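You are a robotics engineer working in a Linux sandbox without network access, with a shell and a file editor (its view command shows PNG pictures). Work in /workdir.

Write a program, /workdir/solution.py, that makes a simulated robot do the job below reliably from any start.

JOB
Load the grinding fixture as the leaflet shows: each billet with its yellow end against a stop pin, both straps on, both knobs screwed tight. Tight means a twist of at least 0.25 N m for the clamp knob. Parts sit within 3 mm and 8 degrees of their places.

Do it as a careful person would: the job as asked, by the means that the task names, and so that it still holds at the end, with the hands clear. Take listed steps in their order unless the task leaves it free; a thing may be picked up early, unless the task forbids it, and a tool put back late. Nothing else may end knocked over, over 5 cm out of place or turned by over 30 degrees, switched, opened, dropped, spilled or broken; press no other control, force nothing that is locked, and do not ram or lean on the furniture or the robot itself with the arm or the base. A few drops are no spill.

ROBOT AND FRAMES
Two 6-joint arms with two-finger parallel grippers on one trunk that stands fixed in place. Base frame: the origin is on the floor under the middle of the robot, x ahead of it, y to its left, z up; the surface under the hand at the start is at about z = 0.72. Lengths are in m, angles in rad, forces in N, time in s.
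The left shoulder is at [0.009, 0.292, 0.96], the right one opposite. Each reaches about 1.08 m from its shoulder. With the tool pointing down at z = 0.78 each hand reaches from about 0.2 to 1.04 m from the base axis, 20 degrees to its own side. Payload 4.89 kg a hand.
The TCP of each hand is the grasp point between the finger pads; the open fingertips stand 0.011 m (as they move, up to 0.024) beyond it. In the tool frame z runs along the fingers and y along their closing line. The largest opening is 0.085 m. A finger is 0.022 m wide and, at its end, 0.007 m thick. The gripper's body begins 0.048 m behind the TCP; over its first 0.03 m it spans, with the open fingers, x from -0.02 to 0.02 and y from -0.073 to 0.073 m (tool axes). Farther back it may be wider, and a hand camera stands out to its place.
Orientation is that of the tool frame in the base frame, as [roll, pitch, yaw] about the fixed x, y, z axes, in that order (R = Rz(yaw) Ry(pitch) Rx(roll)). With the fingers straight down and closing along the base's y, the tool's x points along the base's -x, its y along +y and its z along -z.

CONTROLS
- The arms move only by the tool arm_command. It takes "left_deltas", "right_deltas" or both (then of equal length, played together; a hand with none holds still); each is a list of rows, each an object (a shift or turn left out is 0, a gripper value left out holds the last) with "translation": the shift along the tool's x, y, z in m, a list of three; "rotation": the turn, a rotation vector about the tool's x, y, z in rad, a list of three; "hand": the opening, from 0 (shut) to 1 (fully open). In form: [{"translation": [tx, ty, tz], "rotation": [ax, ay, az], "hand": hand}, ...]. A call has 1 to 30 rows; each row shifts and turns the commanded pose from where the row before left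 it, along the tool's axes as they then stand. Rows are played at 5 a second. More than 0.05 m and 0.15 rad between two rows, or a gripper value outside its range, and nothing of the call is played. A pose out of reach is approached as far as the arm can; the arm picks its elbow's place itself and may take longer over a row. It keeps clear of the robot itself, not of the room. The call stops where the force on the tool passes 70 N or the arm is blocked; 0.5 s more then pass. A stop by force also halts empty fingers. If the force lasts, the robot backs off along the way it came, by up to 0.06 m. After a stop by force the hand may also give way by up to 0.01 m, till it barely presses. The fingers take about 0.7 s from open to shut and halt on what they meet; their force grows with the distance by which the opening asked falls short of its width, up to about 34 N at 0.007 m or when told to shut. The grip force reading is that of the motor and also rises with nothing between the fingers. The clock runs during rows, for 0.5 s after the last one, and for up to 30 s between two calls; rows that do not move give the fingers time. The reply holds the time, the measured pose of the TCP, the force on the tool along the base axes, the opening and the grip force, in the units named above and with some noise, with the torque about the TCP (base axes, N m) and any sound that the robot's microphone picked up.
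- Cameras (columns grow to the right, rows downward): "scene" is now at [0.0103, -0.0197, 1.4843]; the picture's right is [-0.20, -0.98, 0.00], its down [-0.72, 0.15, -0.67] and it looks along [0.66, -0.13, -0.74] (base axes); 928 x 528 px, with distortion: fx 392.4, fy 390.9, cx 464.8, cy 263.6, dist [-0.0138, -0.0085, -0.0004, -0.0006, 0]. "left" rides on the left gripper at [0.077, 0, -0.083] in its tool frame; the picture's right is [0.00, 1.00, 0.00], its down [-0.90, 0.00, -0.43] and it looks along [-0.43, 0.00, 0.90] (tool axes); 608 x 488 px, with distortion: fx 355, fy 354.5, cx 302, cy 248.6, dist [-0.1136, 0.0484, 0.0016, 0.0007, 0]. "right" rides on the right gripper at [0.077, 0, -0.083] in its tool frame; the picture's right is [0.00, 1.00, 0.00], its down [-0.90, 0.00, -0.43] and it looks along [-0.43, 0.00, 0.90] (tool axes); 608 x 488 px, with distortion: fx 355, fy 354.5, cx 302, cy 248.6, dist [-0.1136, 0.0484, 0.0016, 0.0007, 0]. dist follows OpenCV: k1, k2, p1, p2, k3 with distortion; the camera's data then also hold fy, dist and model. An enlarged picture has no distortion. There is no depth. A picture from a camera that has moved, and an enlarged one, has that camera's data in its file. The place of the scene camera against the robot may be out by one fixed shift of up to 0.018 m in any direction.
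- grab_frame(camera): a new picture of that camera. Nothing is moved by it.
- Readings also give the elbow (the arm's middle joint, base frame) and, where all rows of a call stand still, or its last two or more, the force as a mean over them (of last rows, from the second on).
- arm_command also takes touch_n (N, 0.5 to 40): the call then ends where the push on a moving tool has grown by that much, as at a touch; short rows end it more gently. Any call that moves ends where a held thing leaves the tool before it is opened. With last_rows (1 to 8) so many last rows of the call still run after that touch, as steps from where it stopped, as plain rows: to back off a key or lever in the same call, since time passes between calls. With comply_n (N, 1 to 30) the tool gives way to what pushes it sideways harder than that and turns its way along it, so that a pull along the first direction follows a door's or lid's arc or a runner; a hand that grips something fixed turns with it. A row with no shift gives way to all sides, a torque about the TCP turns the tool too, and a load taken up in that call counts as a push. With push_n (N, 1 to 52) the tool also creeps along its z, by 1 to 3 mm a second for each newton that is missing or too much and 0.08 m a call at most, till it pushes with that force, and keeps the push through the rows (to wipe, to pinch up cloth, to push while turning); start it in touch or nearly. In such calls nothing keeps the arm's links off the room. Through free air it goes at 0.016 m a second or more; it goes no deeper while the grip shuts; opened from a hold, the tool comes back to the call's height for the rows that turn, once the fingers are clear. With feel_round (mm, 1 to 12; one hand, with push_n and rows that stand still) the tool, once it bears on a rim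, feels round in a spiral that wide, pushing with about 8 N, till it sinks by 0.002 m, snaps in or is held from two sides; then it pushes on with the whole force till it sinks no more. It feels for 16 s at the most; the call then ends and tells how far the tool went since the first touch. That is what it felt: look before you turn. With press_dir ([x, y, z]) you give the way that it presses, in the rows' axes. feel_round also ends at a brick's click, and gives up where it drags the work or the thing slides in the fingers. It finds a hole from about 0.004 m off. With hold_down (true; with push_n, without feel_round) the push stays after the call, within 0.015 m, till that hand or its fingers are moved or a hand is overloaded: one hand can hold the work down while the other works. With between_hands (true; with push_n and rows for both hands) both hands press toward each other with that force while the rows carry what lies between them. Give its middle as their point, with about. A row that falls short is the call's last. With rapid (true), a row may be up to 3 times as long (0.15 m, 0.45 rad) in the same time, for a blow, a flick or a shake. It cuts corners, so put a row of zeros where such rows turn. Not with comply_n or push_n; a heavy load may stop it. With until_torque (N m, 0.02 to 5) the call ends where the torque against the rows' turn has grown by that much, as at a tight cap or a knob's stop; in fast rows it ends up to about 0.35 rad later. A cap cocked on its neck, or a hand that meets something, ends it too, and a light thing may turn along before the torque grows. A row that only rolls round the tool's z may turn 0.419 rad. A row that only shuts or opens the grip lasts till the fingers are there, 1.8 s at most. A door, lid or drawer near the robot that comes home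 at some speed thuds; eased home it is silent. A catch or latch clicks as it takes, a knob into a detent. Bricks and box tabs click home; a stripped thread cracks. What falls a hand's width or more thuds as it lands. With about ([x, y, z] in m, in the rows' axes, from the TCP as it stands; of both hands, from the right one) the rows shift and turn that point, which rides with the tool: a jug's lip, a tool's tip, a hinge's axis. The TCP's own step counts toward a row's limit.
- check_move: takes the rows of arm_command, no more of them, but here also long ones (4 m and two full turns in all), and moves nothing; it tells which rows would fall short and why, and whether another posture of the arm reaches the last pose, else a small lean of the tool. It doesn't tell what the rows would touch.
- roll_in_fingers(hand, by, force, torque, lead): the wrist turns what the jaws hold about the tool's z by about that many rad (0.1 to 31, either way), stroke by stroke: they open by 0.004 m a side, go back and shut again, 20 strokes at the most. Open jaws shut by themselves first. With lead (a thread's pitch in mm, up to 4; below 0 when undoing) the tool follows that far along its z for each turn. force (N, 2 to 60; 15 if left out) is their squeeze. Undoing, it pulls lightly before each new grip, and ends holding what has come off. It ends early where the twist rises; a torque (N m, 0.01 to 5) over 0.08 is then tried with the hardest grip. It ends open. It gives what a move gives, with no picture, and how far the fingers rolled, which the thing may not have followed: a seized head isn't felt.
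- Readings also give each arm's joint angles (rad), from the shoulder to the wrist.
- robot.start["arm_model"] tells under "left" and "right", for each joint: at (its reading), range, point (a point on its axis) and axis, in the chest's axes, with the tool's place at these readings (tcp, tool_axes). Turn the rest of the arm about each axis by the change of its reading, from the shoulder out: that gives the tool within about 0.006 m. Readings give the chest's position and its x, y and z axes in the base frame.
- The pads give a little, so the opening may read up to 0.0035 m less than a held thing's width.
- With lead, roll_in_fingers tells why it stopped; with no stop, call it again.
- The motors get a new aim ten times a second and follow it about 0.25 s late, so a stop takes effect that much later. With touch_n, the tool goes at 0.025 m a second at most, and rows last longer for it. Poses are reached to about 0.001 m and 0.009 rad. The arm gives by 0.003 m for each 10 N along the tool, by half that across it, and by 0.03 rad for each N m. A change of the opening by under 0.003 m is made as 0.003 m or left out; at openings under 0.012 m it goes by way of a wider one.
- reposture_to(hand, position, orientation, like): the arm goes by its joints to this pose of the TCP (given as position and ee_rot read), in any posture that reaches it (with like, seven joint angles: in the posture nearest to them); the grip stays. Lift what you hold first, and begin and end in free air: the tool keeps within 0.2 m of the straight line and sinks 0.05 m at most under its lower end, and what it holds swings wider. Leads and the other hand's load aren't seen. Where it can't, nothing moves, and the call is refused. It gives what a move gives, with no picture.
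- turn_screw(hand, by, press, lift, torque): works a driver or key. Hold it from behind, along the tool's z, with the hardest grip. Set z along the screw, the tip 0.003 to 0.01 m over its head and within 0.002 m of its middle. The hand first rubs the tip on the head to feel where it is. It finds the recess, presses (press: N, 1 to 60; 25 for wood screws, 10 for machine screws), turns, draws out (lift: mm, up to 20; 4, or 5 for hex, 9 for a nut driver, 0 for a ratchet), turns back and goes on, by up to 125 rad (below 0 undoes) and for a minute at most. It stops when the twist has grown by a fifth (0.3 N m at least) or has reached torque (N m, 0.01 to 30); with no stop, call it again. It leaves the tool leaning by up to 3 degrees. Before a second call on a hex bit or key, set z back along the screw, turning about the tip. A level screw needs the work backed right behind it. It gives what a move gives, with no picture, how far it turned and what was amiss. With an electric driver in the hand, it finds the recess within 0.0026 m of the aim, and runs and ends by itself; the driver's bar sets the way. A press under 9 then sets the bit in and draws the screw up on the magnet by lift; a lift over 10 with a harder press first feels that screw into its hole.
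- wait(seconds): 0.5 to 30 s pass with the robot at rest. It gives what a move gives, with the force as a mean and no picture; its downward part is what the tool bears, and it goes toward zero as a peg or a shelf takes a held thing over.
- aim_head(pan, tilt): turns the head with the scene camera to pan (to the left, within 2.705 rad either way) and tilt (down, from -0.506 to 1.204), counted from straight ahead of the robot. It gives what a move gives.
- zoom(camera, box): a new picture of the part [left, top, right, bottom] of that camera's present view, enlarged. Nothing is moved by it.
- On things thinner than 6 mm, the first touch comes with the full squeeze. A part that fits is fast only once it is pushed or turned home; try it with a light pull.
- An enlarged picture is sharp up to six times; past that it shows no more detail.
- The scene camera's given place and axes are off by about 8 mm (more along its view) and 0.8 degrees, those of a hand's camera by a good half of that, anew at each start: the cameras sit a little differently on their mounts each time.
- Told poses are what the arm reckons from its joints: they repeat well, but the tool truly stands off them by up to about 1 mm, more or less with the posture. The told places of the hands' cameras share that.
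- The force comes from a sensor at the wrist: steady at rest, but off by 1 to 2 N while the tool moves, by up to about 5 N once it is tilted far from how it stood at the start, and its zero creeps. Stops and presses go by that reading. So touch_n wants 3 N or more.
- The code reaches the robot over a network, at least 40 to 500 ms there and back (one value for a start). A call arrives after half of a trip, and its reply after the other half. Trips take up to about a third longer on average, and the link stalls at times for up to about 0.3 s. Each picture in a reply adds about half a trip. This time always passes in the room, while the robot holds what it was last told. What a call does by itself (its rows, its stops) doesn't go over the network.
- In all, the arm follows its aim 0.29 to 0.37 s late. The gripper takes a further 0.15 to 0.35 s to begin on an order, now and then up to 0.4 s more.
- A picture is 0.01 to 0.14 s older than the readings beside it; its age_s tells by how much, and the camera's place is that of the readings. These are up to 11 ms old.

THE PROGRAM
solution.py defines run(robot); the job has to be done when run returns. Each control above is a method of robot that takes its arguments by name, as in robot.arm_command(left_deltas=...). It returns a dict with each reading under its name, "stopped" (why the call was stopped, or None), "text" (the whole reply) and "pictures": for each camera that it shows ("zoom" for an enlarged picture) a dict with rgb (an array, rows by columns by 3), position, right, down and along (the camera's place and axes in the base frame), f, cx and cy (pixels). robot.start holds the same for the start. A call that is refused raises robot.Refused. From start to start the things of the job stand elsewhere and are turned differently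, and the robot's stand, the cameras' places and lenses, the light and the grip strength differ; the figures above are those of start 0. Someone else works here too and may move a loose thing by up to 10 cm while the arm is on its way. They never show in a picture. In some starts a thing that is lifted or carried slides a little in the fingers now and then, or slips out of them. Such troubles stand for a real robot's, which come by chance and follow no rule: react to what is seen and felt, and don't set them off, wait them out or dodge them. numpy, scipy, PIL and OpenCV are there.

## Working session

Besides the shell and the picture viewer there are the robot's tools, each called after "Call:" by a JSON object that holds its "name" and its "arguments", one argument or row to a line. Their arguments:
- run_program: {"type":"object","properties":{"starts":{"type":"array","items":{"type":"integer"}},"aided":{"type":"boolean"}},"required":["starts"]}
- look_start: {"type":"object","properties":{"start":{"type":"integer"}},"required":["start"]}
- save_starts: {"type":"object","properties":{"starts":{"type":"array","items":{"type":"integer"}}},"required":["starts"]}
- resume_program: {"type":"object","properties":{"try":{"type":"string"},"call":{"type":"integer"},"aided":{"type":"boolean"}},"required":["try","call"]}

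Start 0 reads:
time_s: 0.0
left_position: [0.5553, 0.0781, 1.0906]
left_ee_rot: [3.141, 0.001, -3.14]
left_ft_force: [0.0, 0.0, 0.0]
left_ft_torque: [0.0, 0.0, 0.0]
left_width: 0.0853
left_gripper_force: 0.0
left_joint angles: [0.379, 0.23, 0.0, 1.447, 1.677, 1.571, 0.38]
left_elbow: [0.1471, 0.3779, 1.3739]
right_position: [0.621, -0.4765, 1.0564]
right_ee_rot: [-3.14, 0.002, -3.14]
right_ft_force: [0.0, 0.0, 0.0]
right_ft_torque: [0.0, 0.0, 0.0]
right_width: 0.0853
right_gripper_force: 0.0
right_joint angles: [-0.34, 0.152, 0.0, 1.63, 1.784, 1.573, -0.34]
right_elbow: [0.123, -0.4351, 1.3799]
chest position: [-0.0, 0.0002, 0.9599]
chest axes: [[1.0, 0.0, 0.0], [0.0, 1.0, 0.0], [0.0, 0.0, 1.0]]
head pan, tilt: [-0.201, 0.831]
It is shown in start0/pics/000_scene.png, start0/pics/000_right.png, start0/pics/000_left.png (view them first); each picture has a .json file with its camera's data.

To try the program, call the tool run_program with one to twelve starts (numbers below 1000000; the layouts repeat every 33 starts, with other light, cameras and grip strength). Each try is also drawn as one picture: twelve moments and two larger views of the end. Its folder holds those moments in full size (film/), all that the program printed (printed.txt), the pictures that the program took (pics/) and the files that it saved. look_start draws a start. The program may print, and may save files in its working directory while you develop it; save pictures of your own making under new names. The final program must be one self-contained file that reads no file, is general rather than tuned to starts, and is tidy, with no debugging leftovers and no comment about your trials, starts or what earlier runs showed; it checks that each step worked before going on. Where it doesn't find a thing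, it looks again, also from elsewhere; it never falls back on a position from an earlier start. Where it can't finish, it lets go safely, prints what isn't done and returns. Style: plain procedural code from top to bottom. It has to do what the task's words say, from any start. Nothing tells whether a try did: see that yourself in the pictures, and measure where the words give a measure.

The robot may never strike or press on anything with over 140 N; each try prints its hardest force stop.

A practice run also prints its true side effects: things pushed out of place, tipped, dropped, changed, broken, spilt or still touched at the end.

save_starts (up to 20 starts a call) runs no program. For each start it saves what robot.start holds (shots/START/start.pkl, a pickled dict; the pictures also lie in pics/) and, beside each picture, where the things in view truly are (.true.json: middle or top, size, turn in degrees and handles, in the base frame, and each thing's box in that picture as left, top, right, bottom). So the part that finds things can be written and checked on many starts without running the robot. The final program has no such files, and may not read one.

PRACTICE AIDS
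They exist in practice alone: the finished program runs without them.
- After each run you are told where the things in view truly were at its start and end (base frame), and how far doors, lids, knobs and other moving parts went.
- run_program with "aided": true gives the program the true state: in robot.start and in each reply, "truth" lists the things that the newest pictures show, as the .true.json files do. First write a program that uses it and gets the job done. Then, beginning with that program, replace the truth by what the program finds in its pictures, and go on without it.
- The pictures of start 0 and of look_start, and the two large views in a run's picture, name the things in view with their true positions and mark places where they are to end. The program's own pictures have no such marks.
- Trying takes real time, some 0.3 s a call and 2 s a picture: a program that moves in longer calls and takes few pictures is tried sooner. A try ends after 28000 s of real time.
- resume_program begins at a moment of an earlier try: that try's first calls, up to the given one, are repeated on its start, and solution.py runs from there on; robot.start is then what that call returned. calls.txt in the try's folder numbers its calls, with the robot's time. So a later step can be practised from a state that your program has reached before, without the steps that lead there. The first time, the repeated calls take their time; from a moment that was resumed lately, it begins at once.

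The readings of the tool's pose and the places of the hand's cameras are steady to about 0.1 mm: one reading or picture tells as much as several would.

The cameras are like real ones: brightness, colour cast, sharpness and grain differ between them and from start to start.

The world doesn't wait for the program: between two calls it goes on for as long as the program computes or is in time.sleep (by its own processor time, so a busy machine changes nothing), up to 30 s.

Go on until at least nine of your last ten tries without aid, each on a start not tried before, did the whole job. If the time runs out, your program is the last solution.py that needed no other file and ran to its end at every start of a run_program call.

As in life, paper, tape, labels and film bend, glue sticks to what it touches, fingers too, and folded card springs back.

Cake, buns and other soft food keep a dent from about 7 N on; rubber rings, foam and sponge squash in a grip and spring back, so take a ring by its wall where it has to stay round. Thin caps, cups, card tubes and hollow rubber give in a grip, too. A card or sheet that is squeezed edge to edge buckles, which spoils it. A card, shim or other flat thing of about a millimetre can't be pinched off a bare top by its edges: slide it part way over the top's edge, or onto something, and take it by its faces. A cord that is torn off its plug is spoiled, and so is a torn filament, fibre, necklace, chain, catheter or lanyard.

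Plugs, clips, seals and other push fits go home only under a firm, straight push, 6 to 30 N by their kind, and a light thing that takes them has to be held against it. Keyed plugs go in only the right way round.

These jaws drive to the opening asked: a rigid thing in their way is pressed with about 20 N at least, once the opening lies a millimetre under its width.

```bash
cd /workdir; ls -laR . | head -50; cat start0/pics/*.json; nproc; python3 -c "import cv2, scipy, numpy; print(cv2.__version__, scipy.__version__, numpy.__version__)"
```

```text
.:
total 16
drwxr-xr-x  4 agent agent 4096 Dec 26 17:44 .
drwxr-xr-x 22 root  root  4096 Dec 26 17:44 ..
drwxr-xr-x  2 agent agent 4096 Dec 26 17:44 pics
drwxr-xr-x  3 agent agent 4096 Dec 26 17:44 start0

./pics:
total 8
drwxr-xr-x 2 agent agent 4096 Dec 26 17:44 .
drwxr-xr-x 4 agent agent 4096 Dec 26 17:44 ..

./start0:
total 12
drwxr-xr-x 3 agent agent 4096 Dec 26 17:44 .
drwxr-xr-x 4 agent agent 4096 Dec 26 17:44 ..
drwxr-xr-x 2 agent agent 4096 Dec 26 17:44 pics

./start0/pics:
total 1464
drwxr-xr-x 2 agent agent   4096 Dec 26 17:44 .
drwxr-xr-x 3 agent agent   4096 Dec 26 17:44 ..
-rw-r--r-- 1 agent agent    271 Jan  1  1970 000_left.json
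-rw-r--r-- 1 agent agent 458566 Jan  1  1970 000_left.png
-rw-r--r-- 1 agent agent    272 Jan  1  1970 000_right.json
-rw-r--r-- 1 agent agent 349515 Jan  1  1970 000_right.png
-rw-r--r-- 1 agent agent    280 Jan  1  1970 000_scene.json
-rw-r--r-- 1 agent agent 666376 Jan  1  1970 000_scene.png
{"position": [0.478, 0.0782, 1.1741], "right": [-0.0012, 1.0, 0.001], "down": [0.9019, 0.0007, 0.4319], "along": [0.4319, 0.0014, -0.9019], "f": 355.0, "cx": 302.0, "cy": 248.6, "fy": 354.5, "dist": [-0.1136, 0.0484, 0.0016, 0.0007, 0], "model": "radial", "age_s": 0.023}{"position": [0.5447, -0.477, 1.1392], "right": [-0.001, 1.0, -0.0001], "down": [0.9018, 0.001, 0.4322], "along": [0.4322, 0.0005, -0.9018], "f": 355.0, "cx": 302.0, "cy": 248.6, "fy": 354.5, "dist": [-0.1136, 0.0484, 0.0016, 0.0007, 0], "model": "radial", "age_s": 0.015}{"position": [0.0103, -0.0197, 1.4843], "right": [-0.1996, -0.9799, 0.0], "down": [-0.7238, 0.1474, -0.674], "along": [0.6605, -0.1345, -0.7387], "f": 392.4, "cx": 464.8, "cy": 263.6, "fy": 390.9, "dist": [-0.0138, -0.0085, -0.0004, -0.0006, 0], "model": "radial", "age_s": 0.041}2
4.12.0 1.16.1 2.3.5
```

View /workdir/start0/pics/000_scene.png

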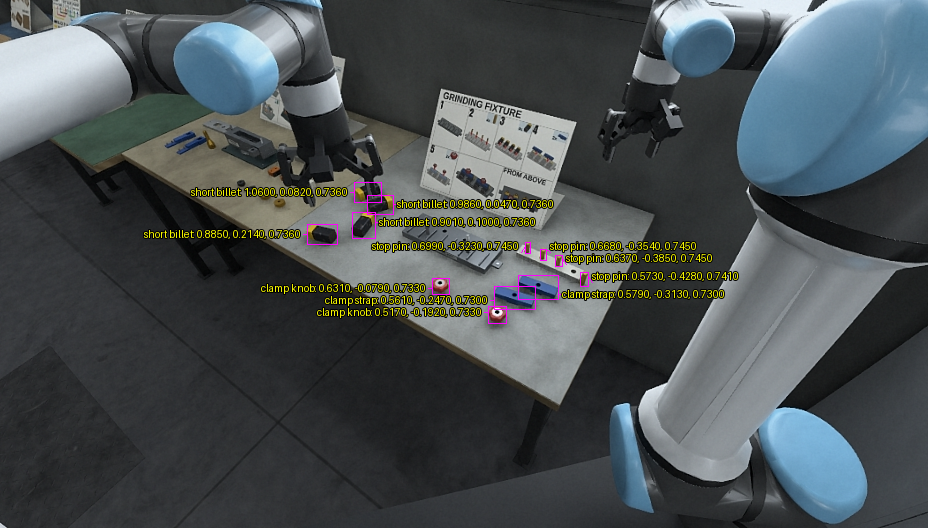

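View /workdir/start0/pics/000_right.png

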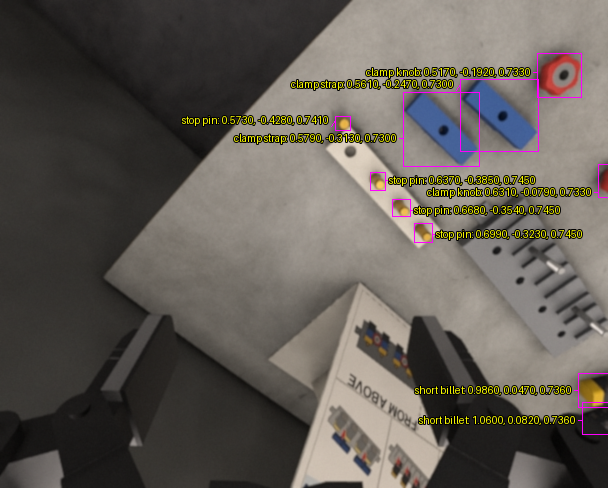

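View /workdir/start0/pics/000_left.png

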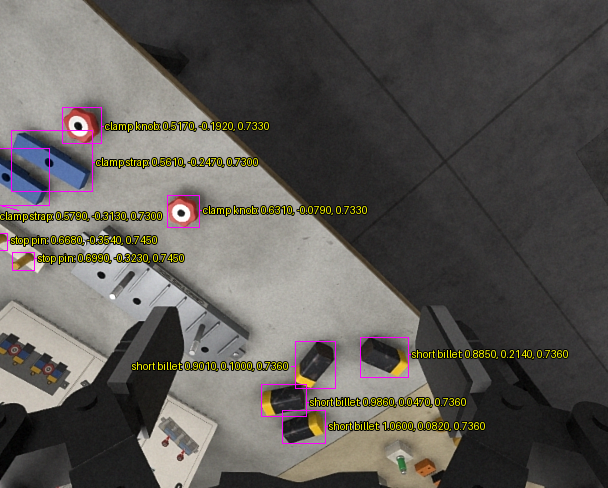

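Call:
{"name": "save_starts", "arguments": {
  "starts": [0,1,2,3,4,5,6,7,8,9,10,11,12,13,14,15,16,17,18,19]
}}

```text
shots/0: start.pkl, pics/000_scene.true.json, pics/000_right.true.json, pics/000_left.true.json
shots/1: start.pkl, pics/000_scene.true.json, pics/000_right.true.json, pics/000_left.true.json
shots/2: start.pkl, pics/000_scene.true.json, pics/000_right.true.json, pics/000_left.true.json
shots/3: start.pkl, pics/000_scene.true.json, pics/000_right.true.json, pics/000_left.true.json
shots/4: start.pkl, pics/000_scene.true.json, pics/000_right.true.json, pics/000_left.true.json
shots/5: start.pkl, pics/000_scene.true.json, pics/000_right.true.json, pics/000_left.true.json
shots/6: start.pkl, pics/000_scene.true.json, pics/000_right.true.json, pics/000_left.true.json
shots/7: start.pkl, pics/000_scene.true.json, pics/000_right.true.json, pics/000_left.true.json
shots/8: start.pkl, pics/000_scene.true.json, pics/000_right.true.json, pics/000_left.true.json
shots/9: start.pkl, pics/000_scene.true.json, pics/000_right.true.json, pics/000_left.true.json
shots/10: start.pkl, pics/000_scene.true.json, pics/000_right.true.json, pics/000_left.true.json
shots/11: start.pkl, pics/000_scene.true.json, pics/000_right.true.json, pics/000_left.true.json
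shots/12: start.pkl, pics/000_scene.true.json, pics/000_right.true.json, pics/000_left.true.json
shots/13: start.pkl, pics/000_scene.true.json, pics/000_right.true.json, pics/000_left.true.json
shots/14: start.pkl, pics/000_scene.true.json, pics/000_right.true.json, pics/000_left.true.json
shots/15: start.pkl, pics/000_scene.true.json, pics/000_right.true.json, pics/000_left.true.json
shots/16: start.pkl, pics/000_scene.true.json, pics/000_right.true.json, pics/000_left.true.json
shots/17: start.pkl, pics/000_scene.true.json, pics/000_right.true.json, pics/000_left.true.json
shots/18: start.pkl, pics/000_scene.true.json, pics/000_right.true.json, pics/000_left.true.json
shots/19: start.pkl, pics/000_scene.true.json, pics/000_right.true.json, pics/000_left.true.json
```

```bash
cd /workdir; cat > solution.py <<'E'
import numpy as np
def run(robot):
    print({k:(v if k not in('pictures',) else list(v)) for k,v in robot.start.items()})
    r=robot.zoom(camera='scene',box=[410,80,590,235])
    print(r['text'])
    print({k:v for k,v in r['pictures']['zoom'].items() if k!='rgb'}, r['pictures']['zoom']['rgb'].shape)
    r=robot.zoom(camera='scene',box=[425,90,505,160])
    r=robot.zoom(camera='scene',box=[495,100,585,175])
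    r=robot.zoom(camera='scene',box=[415,140,505,210])
    r=robot.zoom(camera='scene',box=[485,160,575,235])
    r=robot.zoom(camera='scene',box=[395,205,515,285])
    r=robot.zoom(camera='scene',box=[480,230,600,330])
    r=robot.zoom(camera='scene',box=[295,170,405,255])
E
```

```text
(no output)
```

Call:
{"name": "run_program", "arguments": {
  "starts": [0],
  "aided": true
}}

```text
start 0: the program ran to its end; ended at 2 s after 8 calls; force stops 0; side effects: none; picture: runs/002_start0/film.png
truly, at the start (base frame, m): stop pin middle [0.699, -0.323, 0.745], turned -135.0 degrees; short billet middle [0.885, 0.214, 0.736], turned -30.0 degrees; stop pin middle [0.668, -0.354, 0.745], turned -135.0 degrees; short billet middle [0.901, 0.1, 0.736], turned -121.0 degrees; stop pin middle [0.637, -0.385, 0.745], turned -135.0 degrees; short billet middle [1.06, 0.082, 0.736], turned 26.0 degrees; stop pin middle [0.573, -0.428, 0.741], turned -132.0 degrees; short billet middle [0.986, 0.047, 0.736], turned -164.0 degrees; clamp strap middle [0.561, -0.247, 0.73], turned -124.0 degrees; clamp strap middle [0.579, -0.313, 0.73], turned -129.0 degrees; clamp knob middle [0.631, -0.079, 0.733], turned -87.0 degrees; clamp knob middle [0.517, -0.192, 0.733], turned 156.0 degrees
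truly, at the end (base frame, m): stop pin middle [0.699, -0.323, 0.745], turned -135.0 degrees; short billet middle [0.885, 0.214, 0.736], turned -30.0 degrees; stop pin middle [0.668, -0.354, 0.745], turned -135.0 degrees; short billet middle [0.901, 0.1, 0.736], turned -121.0 degrees; stop pin middle [0.637, -0.385, 0.745], turned -135.0 degrees; short billet middle [1.06, 0.082, 0.736], turned 26.0 degrees; stop pin middle [0.573, -0.428, 0.741], turned -132.0 degrees; short billet middle [0.986, 0.047, 0.736], turned -164.0 degrees; clamp strap middle [0.561, -0.247, 0.73], turned -124.0 degrees; clamp strap middle [0.579, -0.313, 0.73], turned -129.0 degrees; clamp knob middle [0.631, -0.079, 0.733], turned -87.0 degrees; clamp knob middle [0.517, -0.192, 0.733], turned 156.0 degrees
'yaw': -164.0, 'tilt': 0, 'foot_top_z': [0.72, 0.753]}, {'name': 'clamp strap', 'centre': [0.561, -0.247, 0.73], 'size': [0.094, 0.026, 0.02], 'yaw': -124.0, 'tilt': 0, 'foot_top_z': [0.72, 0.74]}, {'name': 'clamp strap', 'centre': [0.579, -0.313, 0.73], 'size': [0.094, 0.026, 0.02], 'yaw': -129.0, 'tilt': 0, 'foot_top_z': [0.72, 0.74]}, {'name': 'clamp knob', 'centre': [0.631, -0.079, 0.733], 'size': [0.041, 0.041, 0.026], 'yaw': -87.0, 'tilt': 0, 'foot_top_z': [0.72, 0.746]}, {'name': 'clamp knob', 'centre': [0.517, -0.192, 0.733], 'size': [0.041, 0.041, 0.026], 'yaw': 156.0, 'tilt': 0, 'foot_top_z': [0.72, 0.746]}], 'pictures': ['scene', 'right', 'left'], 'arm_model': {'left': {'at': [0.37943, 0.22969, 0.0, 1.44653, 1.67709, 1.57062, 0.38083], 'range': [[-2.96706, 2.96706], [-1.65806, 1.95477], [0.0, 0.0], [0.03491, 2.86234], [-1.15192, 4.76475], [-2.96706, 2.96706], [-3.05433, 3.05433]], 'point': [[0.06, 0.42, 0.0], [0.0089, 0.2918, 0.0], [0.0089, 0.2918, 0.0], [0.1473, 0.3777, 0.4138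], [0.5094, 0.2333, 0.3727], [0.4623, 0.1153, 0.3727], [0.5553, 0.0782, 0.2728]], 'axis': [[0.0, 0.0, -1.0], [0.3704, 0.9289, 0.0], [0.0, 0.0, 0.0], [0.3704, 0.9289, 0.0], [-0.3704, -0.9289, 0.0], [0.9289, -0.3704, 0.001], [-0.0009, 0.0006, 1.0]], 'slides': [False, False, False, False, False, False, False], 'tcp': [0.5554, 0.0781, 0.1307], 'tool_axes': [[-1.0, -0.0014, -0.0009], [-0.0014, 1.0, -0.0006], [0.0009, -0.0006, -1.0]]}, 'right': {'at': [-0.33964, 0.15115, 0.0, 1.63031, 1.7832, 1.57202, -0.34069], 'range': [[-2.96706, 2.96706], [-1.65806, 1.95477], [0.0, 0.0], [0.03491, 2.86234], [-1.15192, 4.76475], [-2.96706, 2.96706], [-3.05433, 3.05433]], 'point': [[0.06, -0.42, 0.0], [0.106, -0.2899, 0.0], [0.106, -0.2899, 0.0], [0.1227, -0.4347, 0.4202], [0.4841, -0.5624, 0.3382], [0.5264, -0.4427, 0.3382], [0.6208, -0.4761, 0.2384]], 'axis': [[0.0, 0.0, 1.0], [0.3331, 0.9429, 0.0], [0.0, 0.0, 0.0], [0.3331, 0.9429, 0.0], [-0.3331, -0.9429, 0.0], [-0.9429, 0.3331, -0.0017], [0.0012, -0.0018, -1.0]], 'slides': [False, False, False, False, False, False, False], 'tcp': [0.621, -0.4764, 0.0963], 'tool_axes': [[-1.0, -0.0011, -0.0012], [-0.001, 1.0, -0.0018], [0.0012, -0.0018, -1.0]]}}}
3.35 times; it has an f, cx and cy of its own
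{'position': array([ 0.0103, -0.0197,  1.4843]), 'right': array([-0.1996, -0.9799,  0.    ]), 'down': array([-0.7239,  0.1474, -0.674 ]), 'along': array([ 0.6605, -0.1345, -0.7387]), 'f': 1315.4, 'cx': 344.9, 'cy': 620.8, 'age_s': 0.018} (525, 928, 3)
```

```bash
cd /workdir; ls -R runs | head -50; cat runs/002_start0/printed.txt | head -c 5000; echo; cat shots/0/pics/000_scene.true.json
```

```text
runs:
002_start0

runs/002_start0:
calls.txt
film
film.png
pics
printed.txt
solution.py

runs/002_start0/film:
00_0s.png
01_0s.png
02_0s.png
03_0s.png
04_0s.png
05_0s.png
06_2s.png
07_2s.png
08_2s.png
09_2s.png
10_2s.png
11_2s.png

runs/002_start0/pics:
000_left.json
000_left.png
000_right.json
000_right.png
000_scene.json
000_scene.png
001_zoom.json
001_zoom.png
002_zoom.json
002_zoom.png
003_zoom.json
003_zoom.png
004_zoom.json
004_zoom.png
005_zoom.json
005_zoom.png
006_zoom.json
006_zoom.png
007_zoom.json
007_zoom.png
008_zoom.json
008_zoom.png
{'stopped': None, 'text': 'time_s: 0.0\nleft_position: [0.5553, 0.0781, 1.0906]\nleft_ee_rot: [3.141, 0.001, -3.14]\nleft_ft_force: [0.0, 0.0, 0.0]\nleft_ft_torque: [0.0, 0.0, 0.0]\nleft_width: 0.0853\nleft_gripper_force: 0.0\nleft_joint angles: [0.379, 0.23, 0.0, 1.447, 1.677, 1.571, 0.38]\nleft_elbow: [0.1471, 0.3779, 1.3739]\nright_position: [0.621, -0.4765, 1.0564]\nright_ee_rot: [-3.14, 0.002, -3.14]\nright_ft_force: [0.0, 0.0, 0.0]\nright_ft_torque: [0.0, 0.0, 0.0]\nright_width: 0.0853\nright_gripper_force: 0.0\nright_joint angles: [-0.34, 0.152, 0.0, 1.63, 1.784, 1.573, -0.34]\nright_elbow: [0.123, -0.4351, 1.3799]\nchest position: [-0.0, 0.0002, 0.9599]\nchest axes: [[1.0, 0.0, 0.0], [0.0, 1.0, 0.0], [0.0, 0.0, 1.0]]\nhead pan, tilt: [-0.201, 0.831]', 'time_s': 0.0, 'left_position': [0.5553, 0.0781, 1.0906], 'left_ee_rot':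 [3.141, 0.001, -3.14], 'left_ft_force': [0.0, 0.0, 0.0], 'left_ft_torque': [0.0, 0.0, 0.0], 'left_width': 0.0853, 'left_gripper_force': 0.0, 'left_joint angles': [0.379, 0.23, 0.0, 1.447, 1.677, 1.571, 0.38], 'left_elbow': [0.1471, 0.3779, 1.3739], 'right_position': [0.621, -0.4765, 1.0564], 'right_ee_rot': [-3.14, 0.002, -3.14], 'right_ft_force': [0.0, 0.0, 0.0], 'right_ft_torque': [0.0, 0.0, 0.0], 'right_width': 0.0853, 'right_gripper_force': 0.0, 'right_joint angles': [-0.34, 0.152, 0.0, 1.63, 1.784, 1.573, -0.34], 'right_elbow': [0.123, -0.4351, 1.3799], 'chest position': [-0.0, 0.0002, 0.9599], 'chest axes': [[1.0, 0.0, 0.0], [0.0, 1.0, 0.0], [0.0, 0.0, 1.0]], 'head pan, tilt': [-0.201, 0.831], 'truth': [{'name': 'stop pin', 'centre': [0.699, -0.323, 0.745], 'size': [0.012, 0.012, 0.042], 'yaw': -135.0, 'tilt': 0, 'foot_top_z': [0.724, 0.766]}, {'name': 'short billet', 'centre': [0.885, 0.214, 0.736], 'size': [0.033, 0.07, 0.033], 'yaw': -30.0, 'tilt': 0, 'foot_top_z': [0.72, 0.753]}, {'name': 'stop pin', 'centre': [0.668, -0.354, 0.745], 'size': [0.012, 0.012, 0.042], 'yaw': -135.0, 'tilt': 0, 'foot_top_z': [0.724, 0.766]}, {'name': 'short billet', 'centre': [0.901, 0.1, 0.736], 'size': [0.033, 0.07, 0.033], 'yaw': -121.0, 'tilt': 0, 'foot_top_z': [0.72, 0.753]}, {'name': 'stop pin', 'centre': [0.637, -0.385, 0.745], 'size': [0.012, 0.012, 0.042], 'yaw': -135.0, 'tilt': 0, 'foot_top_z': [0.724, 0.766]}, {'name': 'short billet', 'centre': [1.06, 0.082, 0.736], 'size': [0.033, 0.07, 0.033], 'yaw': 26.0, 'tilt': 0, 'foot_top_z': [0.72, 0.753]}, {'name': 'stop pin', 'centre': [0.573, -0.428, 0.741], 'size': [0.012, 0.012, 0.042], 'yaw': -132.0, 'tilt': 0, 'foot_top_z': [0.72, 0.762]}, {'name': 'short billet', 'centre': [0.986, 0.047, 0.736], 'size': [0.033, 0.07, 0.033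], 'yaw': -164.0, 'tilt': 0, 'foot_top_z': [0.72, 0.753]}, {'name': 'clamp strap', 'centre': [0.561, -0.247, 0.73], 'size': [0.094, 0.026, 0.02], 'yaw': -124.0, 'tilt': 0, 'foot_top_z': [0.72, 0.74]}, {'name': 'clamp strap', 'centre': [0.579, -0.313, 0.73], 'size': [0.094, 0.026, 0.02], 'yaw': -129.0, 'tilt': 0, 'foot_top_z': [0.72, 0.74]}, {'name': 'clamp knob', 'centre': [0.631, -0.079, 0.733], 'size': [0.041, 0.041, 0.026], 'yaw': -87.0, 'tilt': 0, 'foot_top_z': [0.72, 0.746]}, {'name': 'clamp knob', 'centre': [0.517, -0.192, 0.733], 'size': [0.041, 0.041, 0.026], 'yaw': 156.0, 'tilt': 0, 'foot_top_z': [0.72, 0.746]}], 'pictures': ['scene', 'right', 'left'], 'arm_model': {'left': {'at': [0.37943, 0.22969, 0.0, 1.44653, 1.67709, 1.57062, 0.38083], 'range': [[-2.96706, 2.96706], [-1.65806, 1.95477], [0.0, 0.0], [0.03491, 2.86234], [-1.15192, 4.76475], [-2.96706, 2.96706], [-3.05433, 3.05433]], 'point': [[0.06, 0.42, 0.0], [0.0089, 0.2918, 0.0], [0.0089, 0.2918, 0.0], [0.1473, 0.3777, 0.4138], [0.5094, 0.2333, 0.3727], [0.4623, 0.1153, 0.3727], [0.5553, 0.0782, 0.2728]], 'axis': [[0.0, 0.0, -1.0], [0.3704, 0.9289, 0.0], [0.0, 0.0, 0.0], [0.3704, 0.9289, 0.0], [-0.3704, -0.9289, 0.0], [0.9289, -0.3704, 0.001], [-0.0009, 0.0006, 1.0]], 'slides': [False, False, False, False, False, False, False], 'tcp': [0.5554, 0.0781, 0.1307], 'tool_axes': [[-1.0, -0.0014, -0.0009], [-0.0014, 1.0, -0.0006], [0.0009, -0.0006, -1.0]]}, 'right': {'at': [-0.33964, 0.15115, 0.0, 1.63031, 1.7832, 1.57202, -0.34069], 'range': [[-2.96706, 2.96706], [-1.65806, 1.95477], [0.0, 0.0], [0.03491, 2.86234], [-1.15192, 4.76475], [-2.96706, 2.96706], [-3.05433, 3.05433]], 'point': [[0.06, -0.42, 0.0], [0.106, -0.2899, 0.0], [0.106, -0.2899, 0.0], [0.1227, -0.4347, 0.4202], [0.4841, -0.5624, 0.3382], [0.5264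, -0.4427, 0.3382], [0.6208, -0.4761, 0.2384]], 'axis': [[0.0, 0.0, 1.0], [0.3331, 0.9429, 0.0], [0.0, 0.0, 0.0], [0.3331, 0.9429, 0.0], [-0.3331, -0.9429, 0.0], [-0.9429, 0.3331, -0.0017], [0.0012, -0.0018, -1.0]], 'slides': [False, False, False, False, False, False, False], 'tcp': [0.621, -0.4764, 0.0963], 'tool_axes': [[-1.0, -0.0011, -0.0012], [-0.001, 1.0, -0.0018], [0.0012, -0.0018, -1.0]]}}}
3.35 times; it has an f, cx and cy of its own
{'position': array([ 0.0103, -0.0197,  1.4843]), 'right': array([-0.1996, -0.9799,  0.    ]), 'down': arr
{"time_s": 0.0, "things": [{"name": "stop pin", "centre": [0.699, -0.323, 0.745], "size": [0.012, 0.012, 0.042], "yaw": -135.0, "tilt": 0, "foot_top_z": [0.724, 0.766], "box": [525, 242, 530, 253]}, {"name": "short billet", "centre": [0.885, 0.214, 0.736], "size": [0.033, 0.07, 0.033], "yaw": -30.0, "tilt": 0, "foot_top_z": [0.72, 0.753], "box": [307, 224, 337, 244]}, {"name": "stop pin", "centre": [0.668, -0.354, 0.745], "size": [0.012, 0.012, 0.042], "yaw": -135.0, "tilt": 0, "foot_top_z": [0.724, 0.766], "box": [540, 249, 546, 260]}, {"name": "short billet", "centre": [0.901, 0.1, 0.736], "size": [0.033, 0.07, 0.033], "yaw": -121.0, "tilt": 0, "foot_top_z": [0.72, 0.753], "box": [352, 212, 375, 238]}, {"name": "stop pin", "centre": [0.637, -0.385, 0.745], "size": [0.012, 0.012, 0.042], "yaw": -135.0, "tilt": 0, "foot_top_z": [0.724, 0.766], "box": [555, 255, 562, 266]}, {"name": "short billet", "centre": [1.06, 0.082, 0.736], "size": [0.033, 0.07, 0.033], "yaw": 26.0, "tilt": 0, "foot_top_z": [0.72, 0.753], "box": [354, 182, 381, 202]}, {"name": "stop pin", "centre": [0.573, -0.428, 0.741], "size": [0.012, 0.012, 0.042], "yaw": -132.0, "tilt": 0, "foot_top_z": [0.72, 0.762], "box": [580, 272, 588, 286]}, {"name": "short billet",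 "centre": [0.986, 0.047, 0.736], "size": [0.033, 0.07, 0.033], "yaw": -164.0, "tilt": 0, "foot_top_z": [0.72, 0.753], "box": [367, 195, 393, 214]}, {"name": "clamp strap", "centre": [0.561, -0.247, 0.73], "size": [0.094, 0.026, 0.02], "yaw": -124.0, "tilt": 0, "foot_top_z": [0.72, 0.74], "box": [494, 286, 535, 309]}, {"name": "clamp strap", "centre": [0.579, -0.313, 0.73], "size": [0.094, 0.026, 0.02], "yaw": -129.0, "tilt": 0, "foot_top_z": [0.72, 0.74], "box": [518, 275, 558, 299]}, {"name": "clamp knob", "centre": [0.631, -0.079, 0.733], "size": [0.041, 0.041, 0.026], "yaw": -87.0, "tilt": 0, "foot_top_z": [0.72, 0.746], "box": [432, 278, 449, 294]}, {"name": "clamp knob", "centre": [0.517, -0.192, 0.733], "size": [0.041, 0.041, 0.026], "yaw": 156.0, "tilt": 0, "foot_top_z": [0.72, 0.746], "box": [488, 306, 506, 323]}]}
```

View /workdir/runs/002_start0/pics/001_zoom.png

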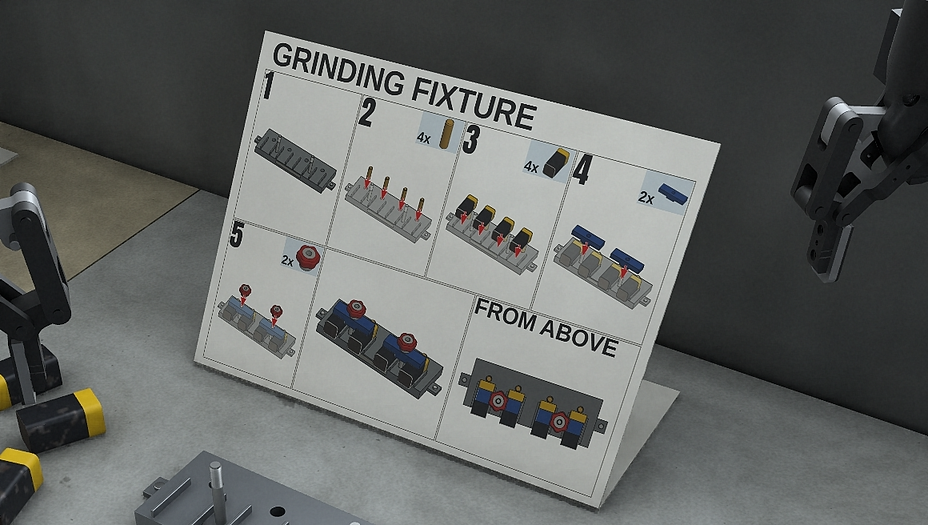

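View /workdir/runs/002_start0/pics/006_zoom.png

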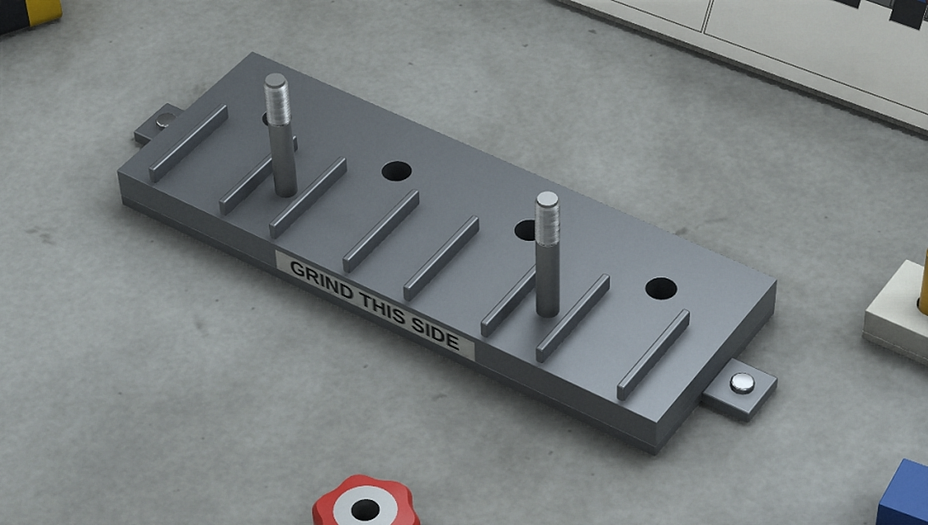

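View /workdir/runs/002_start0/film.png

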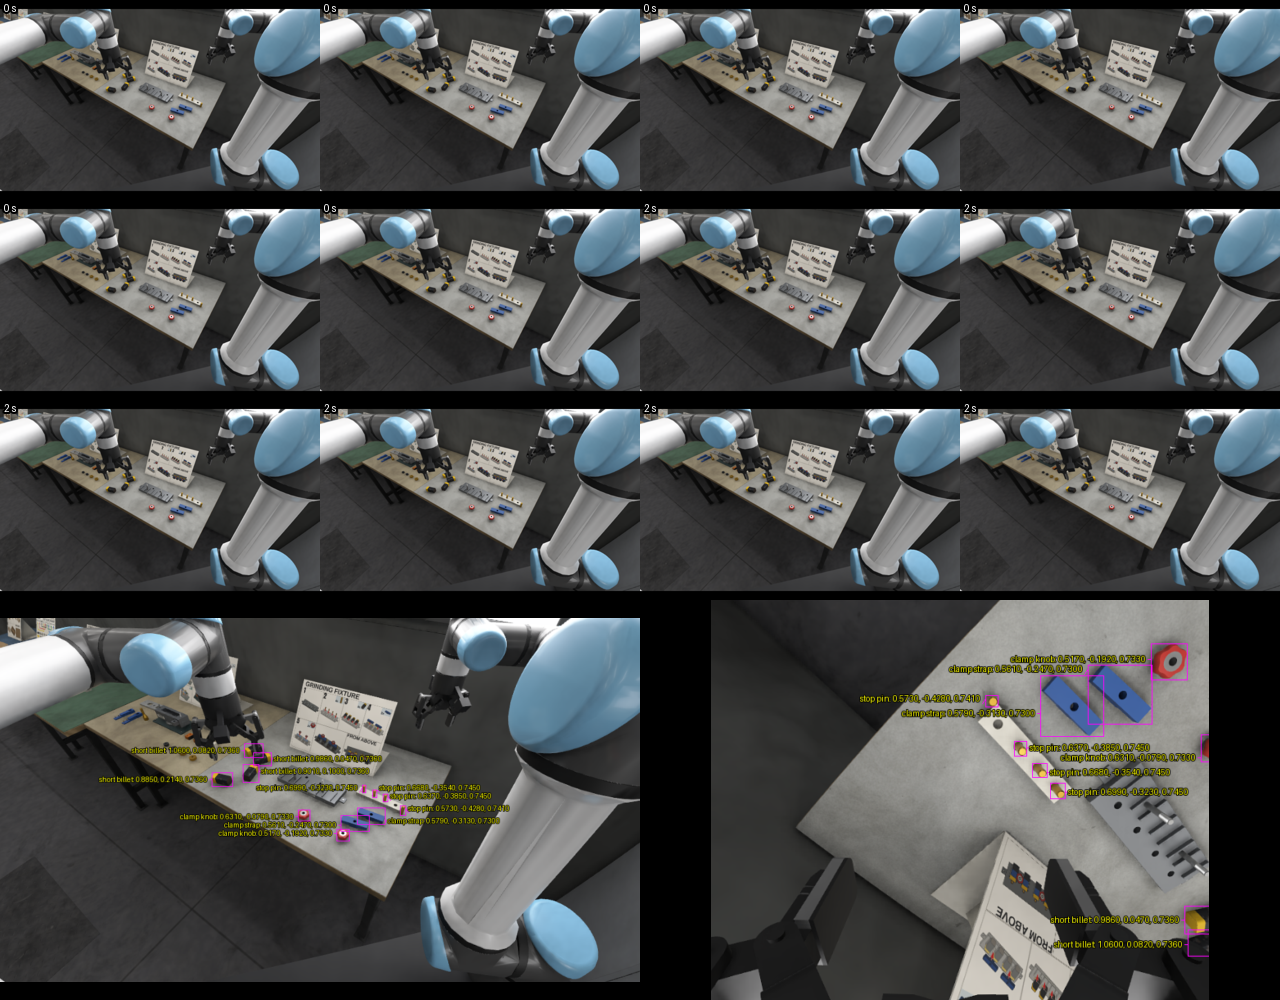

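View /workdir/runs/002_start0/pics/005_zoom.png

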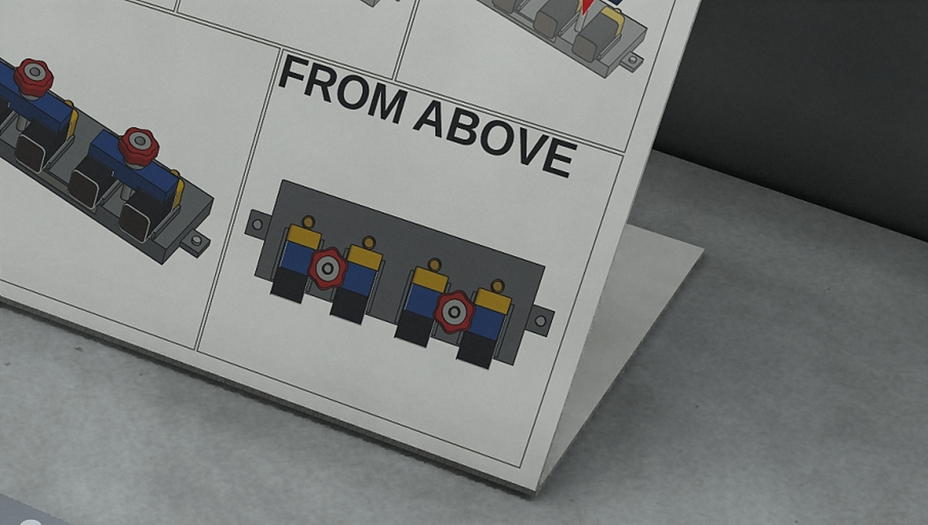

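View /workdir/runs/002_start0/pics/007_zoom.png

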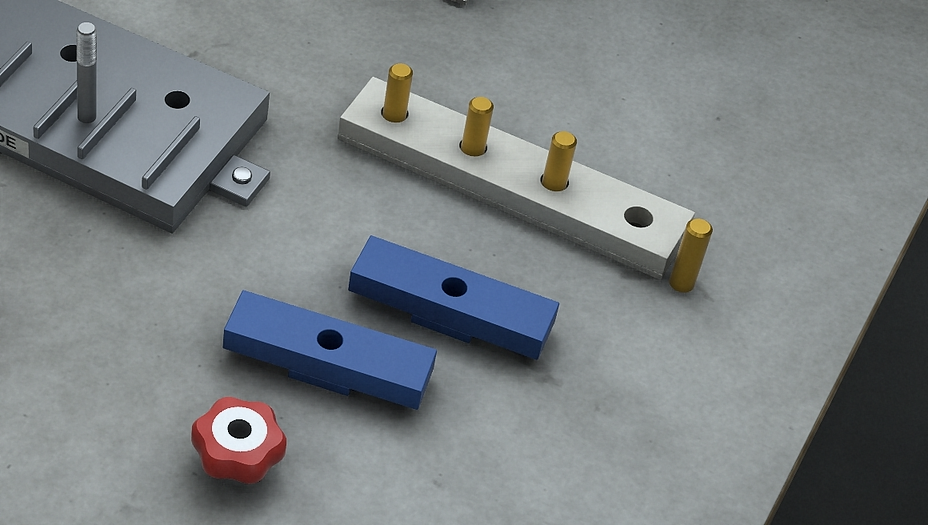

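```bash
cd /workdir; cat > /tmp/m.py <<'E'
import pickle,json,numpy as np,cv2
ims=[]
for s in range(20):
    d=pickle.load(open(f'shots/{s}/start.pkl','rb'))
    t=json.load(open(f'shots/{s}/pics/000_scene.true.json'))['things']
    from collections import Counter
    print(s,Counter((x['name'],tuple(x['size']),x['tilt']) for x in t), d['left_position'],d['right_position'],d['head pan, tilt'],d['chest position'])
    ims.append(d['pictures']['scene']['rgb'][:,:,::-1])
print(d.keys()); print({k:v for k,v in d['pictures']['left'].items() if k!='rgb'})
for k in range(0,20,6):
    a=ims[k:k+6]
    while len(a)<6:a.append(a[0]*0)
    cv2.imwrite(f'/tmp/m{k}.png',np.vstack([np.hstack(a[i:i+2]) for i in range(0,6,2)]))
E
python3 /tmp/m.py
```

```text
0 Counter({('stop pin', (0.012, 0.012, 0.042), 0): 4, ('short billet', (0.033, 0.07, 0.033), 0): 4, ('clamp strap', (0.094, 0.026, 0.02), 0): 2, ('clamp knob', (0.041, 0.041, 0.026), 0): 2}) [0.5553, 0.0781, 1.0906] [0.621, -0.4765, 1.0564] [-0.201, 0.831] [-0.0, 0.0002, 0.9599]
1 Counter({('stop pin', (0.012, 0.012, 0.042), 0): 4, ('short billet', (0.033, 0.07, 0.033), 0): 4, ('clamp strap', (0.094, 0.026, 0.02), 0): 2, ('clamp knob', (0.041, 0.041, 0.026), 0): 2}) [0.6998, 0.2883, 1.0061] [0.5821, -0.2635, 0.9996] [0.143, 0.913] [0.0002, 0.0001, 0.9601]
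2 Counter({('stop pin', (0.012, 0.012, 0.042), 0): 4, ('short billet', (0.033, 0.07, 0.033), 0): 4, ('clamp strap', (0.094, 0.026, 0.02), 0): 2, ('clamp knob', (0.041, 0.041, 0.026), 0): 2}) [0.6428, 0.0769, 1.0127] [0.5343, -0.3215, 1.0171] [-0.077, 0.831] [0.0, 0.0001, 0.9601]
3 Counter({('stop pin', (0.012, 0.012, 0.042), 0): 4, ('short billet', (0.033, 0.07, 0.033), 0): 4, ('clamp strap', (0.094, 0.026, 0.02), 0): 2, ('clamp knob', (0.041, 0.041, 0.026), 0): 2}) [0.5555, 0.0797, 1.0609] [0.6043, -0.4588, 1.0581] [-0.063, 0.846] [0.0001, 0.0, 0.9599]
4 Counter({('stop pin', (0.012, 0.012, 0.042), 0): 4, ('short billet', (0.033, 0.07, 0.033), 0): 4, ('clamp strap', (0.094, 0.026, 0.02), 0): 2, ('clamp knob', (0.041, 0.041, 0.026), 0): 2}) [0.615, 0.2502, 1.0166] [0.5661, -0.2464, 1.0359] [0.021, 0.831] [-0.0002, -0.0001, 0.9601]
5 Counter({('stop pin', (0.012, 0.012, 0.042), 0): 4, ('short billet', (0.033, 0.07, 0.033), 0): 4, ('clamp strap', (0.094, 0.026, 0.02), 0): 2, ('clamp knob', (0.041, 0.041, 0.026), 0): 2}) [0.5451, 0.1332, 1.0928] [0.5802, -0.3134, 1.0277] [0.024, 0.867] [-0.0001, 0.0001, 0.96]
6 Counter({('short billet', (0.033, 0.07, 0.033), 0): 4, ('stop pin', (0.012, 0.012, 0.042), 0): 3, ('clamp strap', (0.094, 0.026, 0.02), 0): 2, ('clamp knob', (0.041, 0.041, 0.026), 0): 2, ('stop pin', (0.012, 0.012, 0.042), 90): 1}) [0.5412, 0.1488, 1.0329] [0.5277, -0.3321, 1.023] [-0.122, 0.855] [0.0, 0.0001, 0.9601]
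7 Counter({('stop pin', (0.012, 0.012, 0.042), 0): 4, ('short billet', (0.033, 0.07, 0.033), 0): 4, ('clamp strap', (0.094, 0.026, 0.02), 0): 2, ('clamp knob', (0.041, 0.041, 0.026), 0): 2}) [0.601, 0.2502, 1.0597] [0.4948, -0.2629, 1.0803] [0.122, 0.838] [0.0, -0.0, 0.9602]
8 Counter({('stop pin', (0.012, 0.012, 0.042), 0): 4, ('short billet', (0.033, 0.07, 0.033), 0): 4, ('clamp strap', (0.094, 0.026, 0.02), 0): 2, ('clamp knob', (0.041, 0.041, 0.026), 0): 2}) [0.6715, 0.257, 1.0571] [0.5717, -0.1961, 1.0564] [-0.017, 0.871] [-0.0, -0.0001, 0.9601]
9 Counter({('stop pin', (0.012, 0.012, 0.042), 0): 4, ('short billet', (0.033, 0.07, 0.033), 0): 4, ('clamp strap', (0.094, 0.026, 0.02), 0): 2, ('clamp knob', (0.041, 0.041, 0.026), 0): 2}) [0.5362, 0.261, 1.0439] [0.5144, -0.2223, 1.0842] [0.257, 0.866] [-0.0002, -0.0, 0.96]
10 Counter({('stop pin', (0.012, 0.012, 0.042), 0): 4, ('short billet', (0.033, 0.07, 0.033), 0): 4, ('clamp strap', (0.094, 0.026, 0.02), 0): 2, ('clamp knob', (0.041, 0.041, 0.026), 0): 2}) [0.5241, 0.1968, 1.0975] [0.6064, -0.2817, 1.0703] [0.161, 0.885] [-0.0001, 0.0, 0.96]
11 Counter({('stop pin', (0.012, 0.012, 0.042), 0): 4, ('short billet', (0.033, 0.07, 0.033), 0): 4, ('clamp strap', (0.094, 0.026, 0.02), 0): 2, ('clamp knob', (0.041, 0.041, 0.026), 0): 2}) [0.5601, 0.3123, 1.099] [0.6237, -0.2744, 1.0154] [0.087, 0.812] [0.0, -0.0001, 0.9599]
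12 Counter({('stop pin', (0.012, 0.012, 0.042), 0): 4, ('short billet', (0.033, 0.07, 0.033), 0): 4, ('clamp strap', (0.094, 0.026, 0.02), 0): 2, ('clamp knob', (0.041, 0.041, 0.026), 0): 2}) [0.5123, 0.2286, 1.0781] [0.5807, -0.2248, 1.0836] [0.065, 0.812] [0.0001, 0.0001, 0.9599]
13 Counter({('stop pin', (0.012, 0.012, 0.042), 0): 4, ('short billet', (0.033, 0.07, 0.033), 0): 4, ('clamp strap', (0.094, 0.026, 0.02), 0): 2, ('clamp knob', (0.041, 0.041, 0.026), 0): 2, ('leaflet', (0.42, 0.193, 0.265), 0): 1}) [0.5292, 0.1841, 1.0751] [0.6901, -0.404, 1.0085] [0.014, 0.918] [-0.0001, 0.0001, 0.9599]
14 Counter({('stop pin', (0.012, 0.012, 0.042), 0): 4, ('short billet', (0.033, 0.07, 0.033), 0): 4, ('clamp strap', (0.094, 0.026, 0.02), 0): 2, ('clamp knob', (0.041, 0.041, 0.026), 0): 2}) [0.6389, 0.2251, 1.0757] [0.5718, -0.3473, 1.091] [0.058, 0.888] [0.0001, 0.0, 0.96]
15 Counter({('stop pin', (0.012, 0.012, 0.042), 0): 4, ('short billet', (0.033, 0.07, 0.033), 0): 4, ('clamp strap', (0.094, 0.026, 0.02), 0): 2, ('clamp knob', (0.041, 0.041, 0.026), 0): 2}) [0.5948, 0.2057, 1.0527] [0.6502, -0.3067, 1.0836] [0.164, 0.92] [0.0001, 0.0002, 0.9599]
16 Counter({('stop pin', (0.012, 0.012, 0.042), 0): 4, ('short billet', (0.033, 0.07, 0.033), 0): 4, ('clamp strap', (0.094, 0.026, 0.02), 0): 2, ('clamp knob', (0.041, 0.041, 0.026), 0): 2}) [0.6851, 0.3174, 1.0536] [0.6384, -0.3129, 1.0523] [0.161, 0.82] [-0.0, 0.0, 0.96]
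17 Counter({('stop pin', (0.012, 0.012, 0.042), 0): 4, ('short billet', (0.033, 0.07, 0.033), 0): 4, ('clamp strap', (0.094, 0.026, 0.02), 0): 2, ('clamp knob', (0.041, 0.041, 0.026), 0): 2}) [0.5295, 0.1839, 1.0856] [0.6451, -0.3872, 1.0828] [0.002, 0.867] [0.0001, 0.0002, 0.9598]
18 Counter({('stop pin', (0.012, 0.012, 0.042), 0): 4, ('short billet', (0.033, 0.07, 0.033), 0): 4, ('clamp strap', (0.094, 0.026, 0.02), 0): 2, ('clamp knob', (0.041, 0.041, 0.026), 0): 2}) [0.6388, 0.2259, 1.0811] [0.5984, -0.331, 1.0543] [0.066, 0.873] [-0.0, -0.0, 0.9599]
19 Counter({('stop pin', (0.012, 0.012, 0.042), 0): 4, ('short billet', (0.033, 0.07, 0.033), 0): 4, ('clamp strap', (0.094, 0.026, 0.02), 0): 2, ('clamp knob', (0.041, 0.041, 0.026), 0): 2}) [0.6578, 0.2537, 1.0226] [0.5367, -0.1627, 1.0915] [0.096, 0.817] [0.0002, 0.0002, 0.96]
dict_keys(['stopped', 'text', 'time_s', 'left_position', 'left_ee_rot', 'left_ft_force', 'left_ft_torque', 'left_width', 'left_gripper_force', 'left_joint angles', 'left_elbow', 'right_position', 'right_ee_rot', 'right_ft_force', 'right_ft_torque', 'right_width', 'right_gripper_force', 'right_joint angles', 'right_elbow', 'chest position', 'chest axes', 'head pan, tilt', 'pictures', 'arm_model'])
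{'position': array([0.5814, 0.2531, 1.1062]), 'right': array([1.6e-03, 1.0e+00, 2.0e-04]), 'down': array([ 0.9023, -0.0015,  0.431 ]), 'along': array([ 4.310e-01, -6.000e-04, -9.023e-01]), 'f': 355.0, 'cx': 302.0, 'cy': 248.6, 'fy': 354.5, 'dist': array([-0.1136,  0.0484,  0.0016,  0.0007,  0.    ]), 'model': 'radial', 'age_s': 0.042}
```

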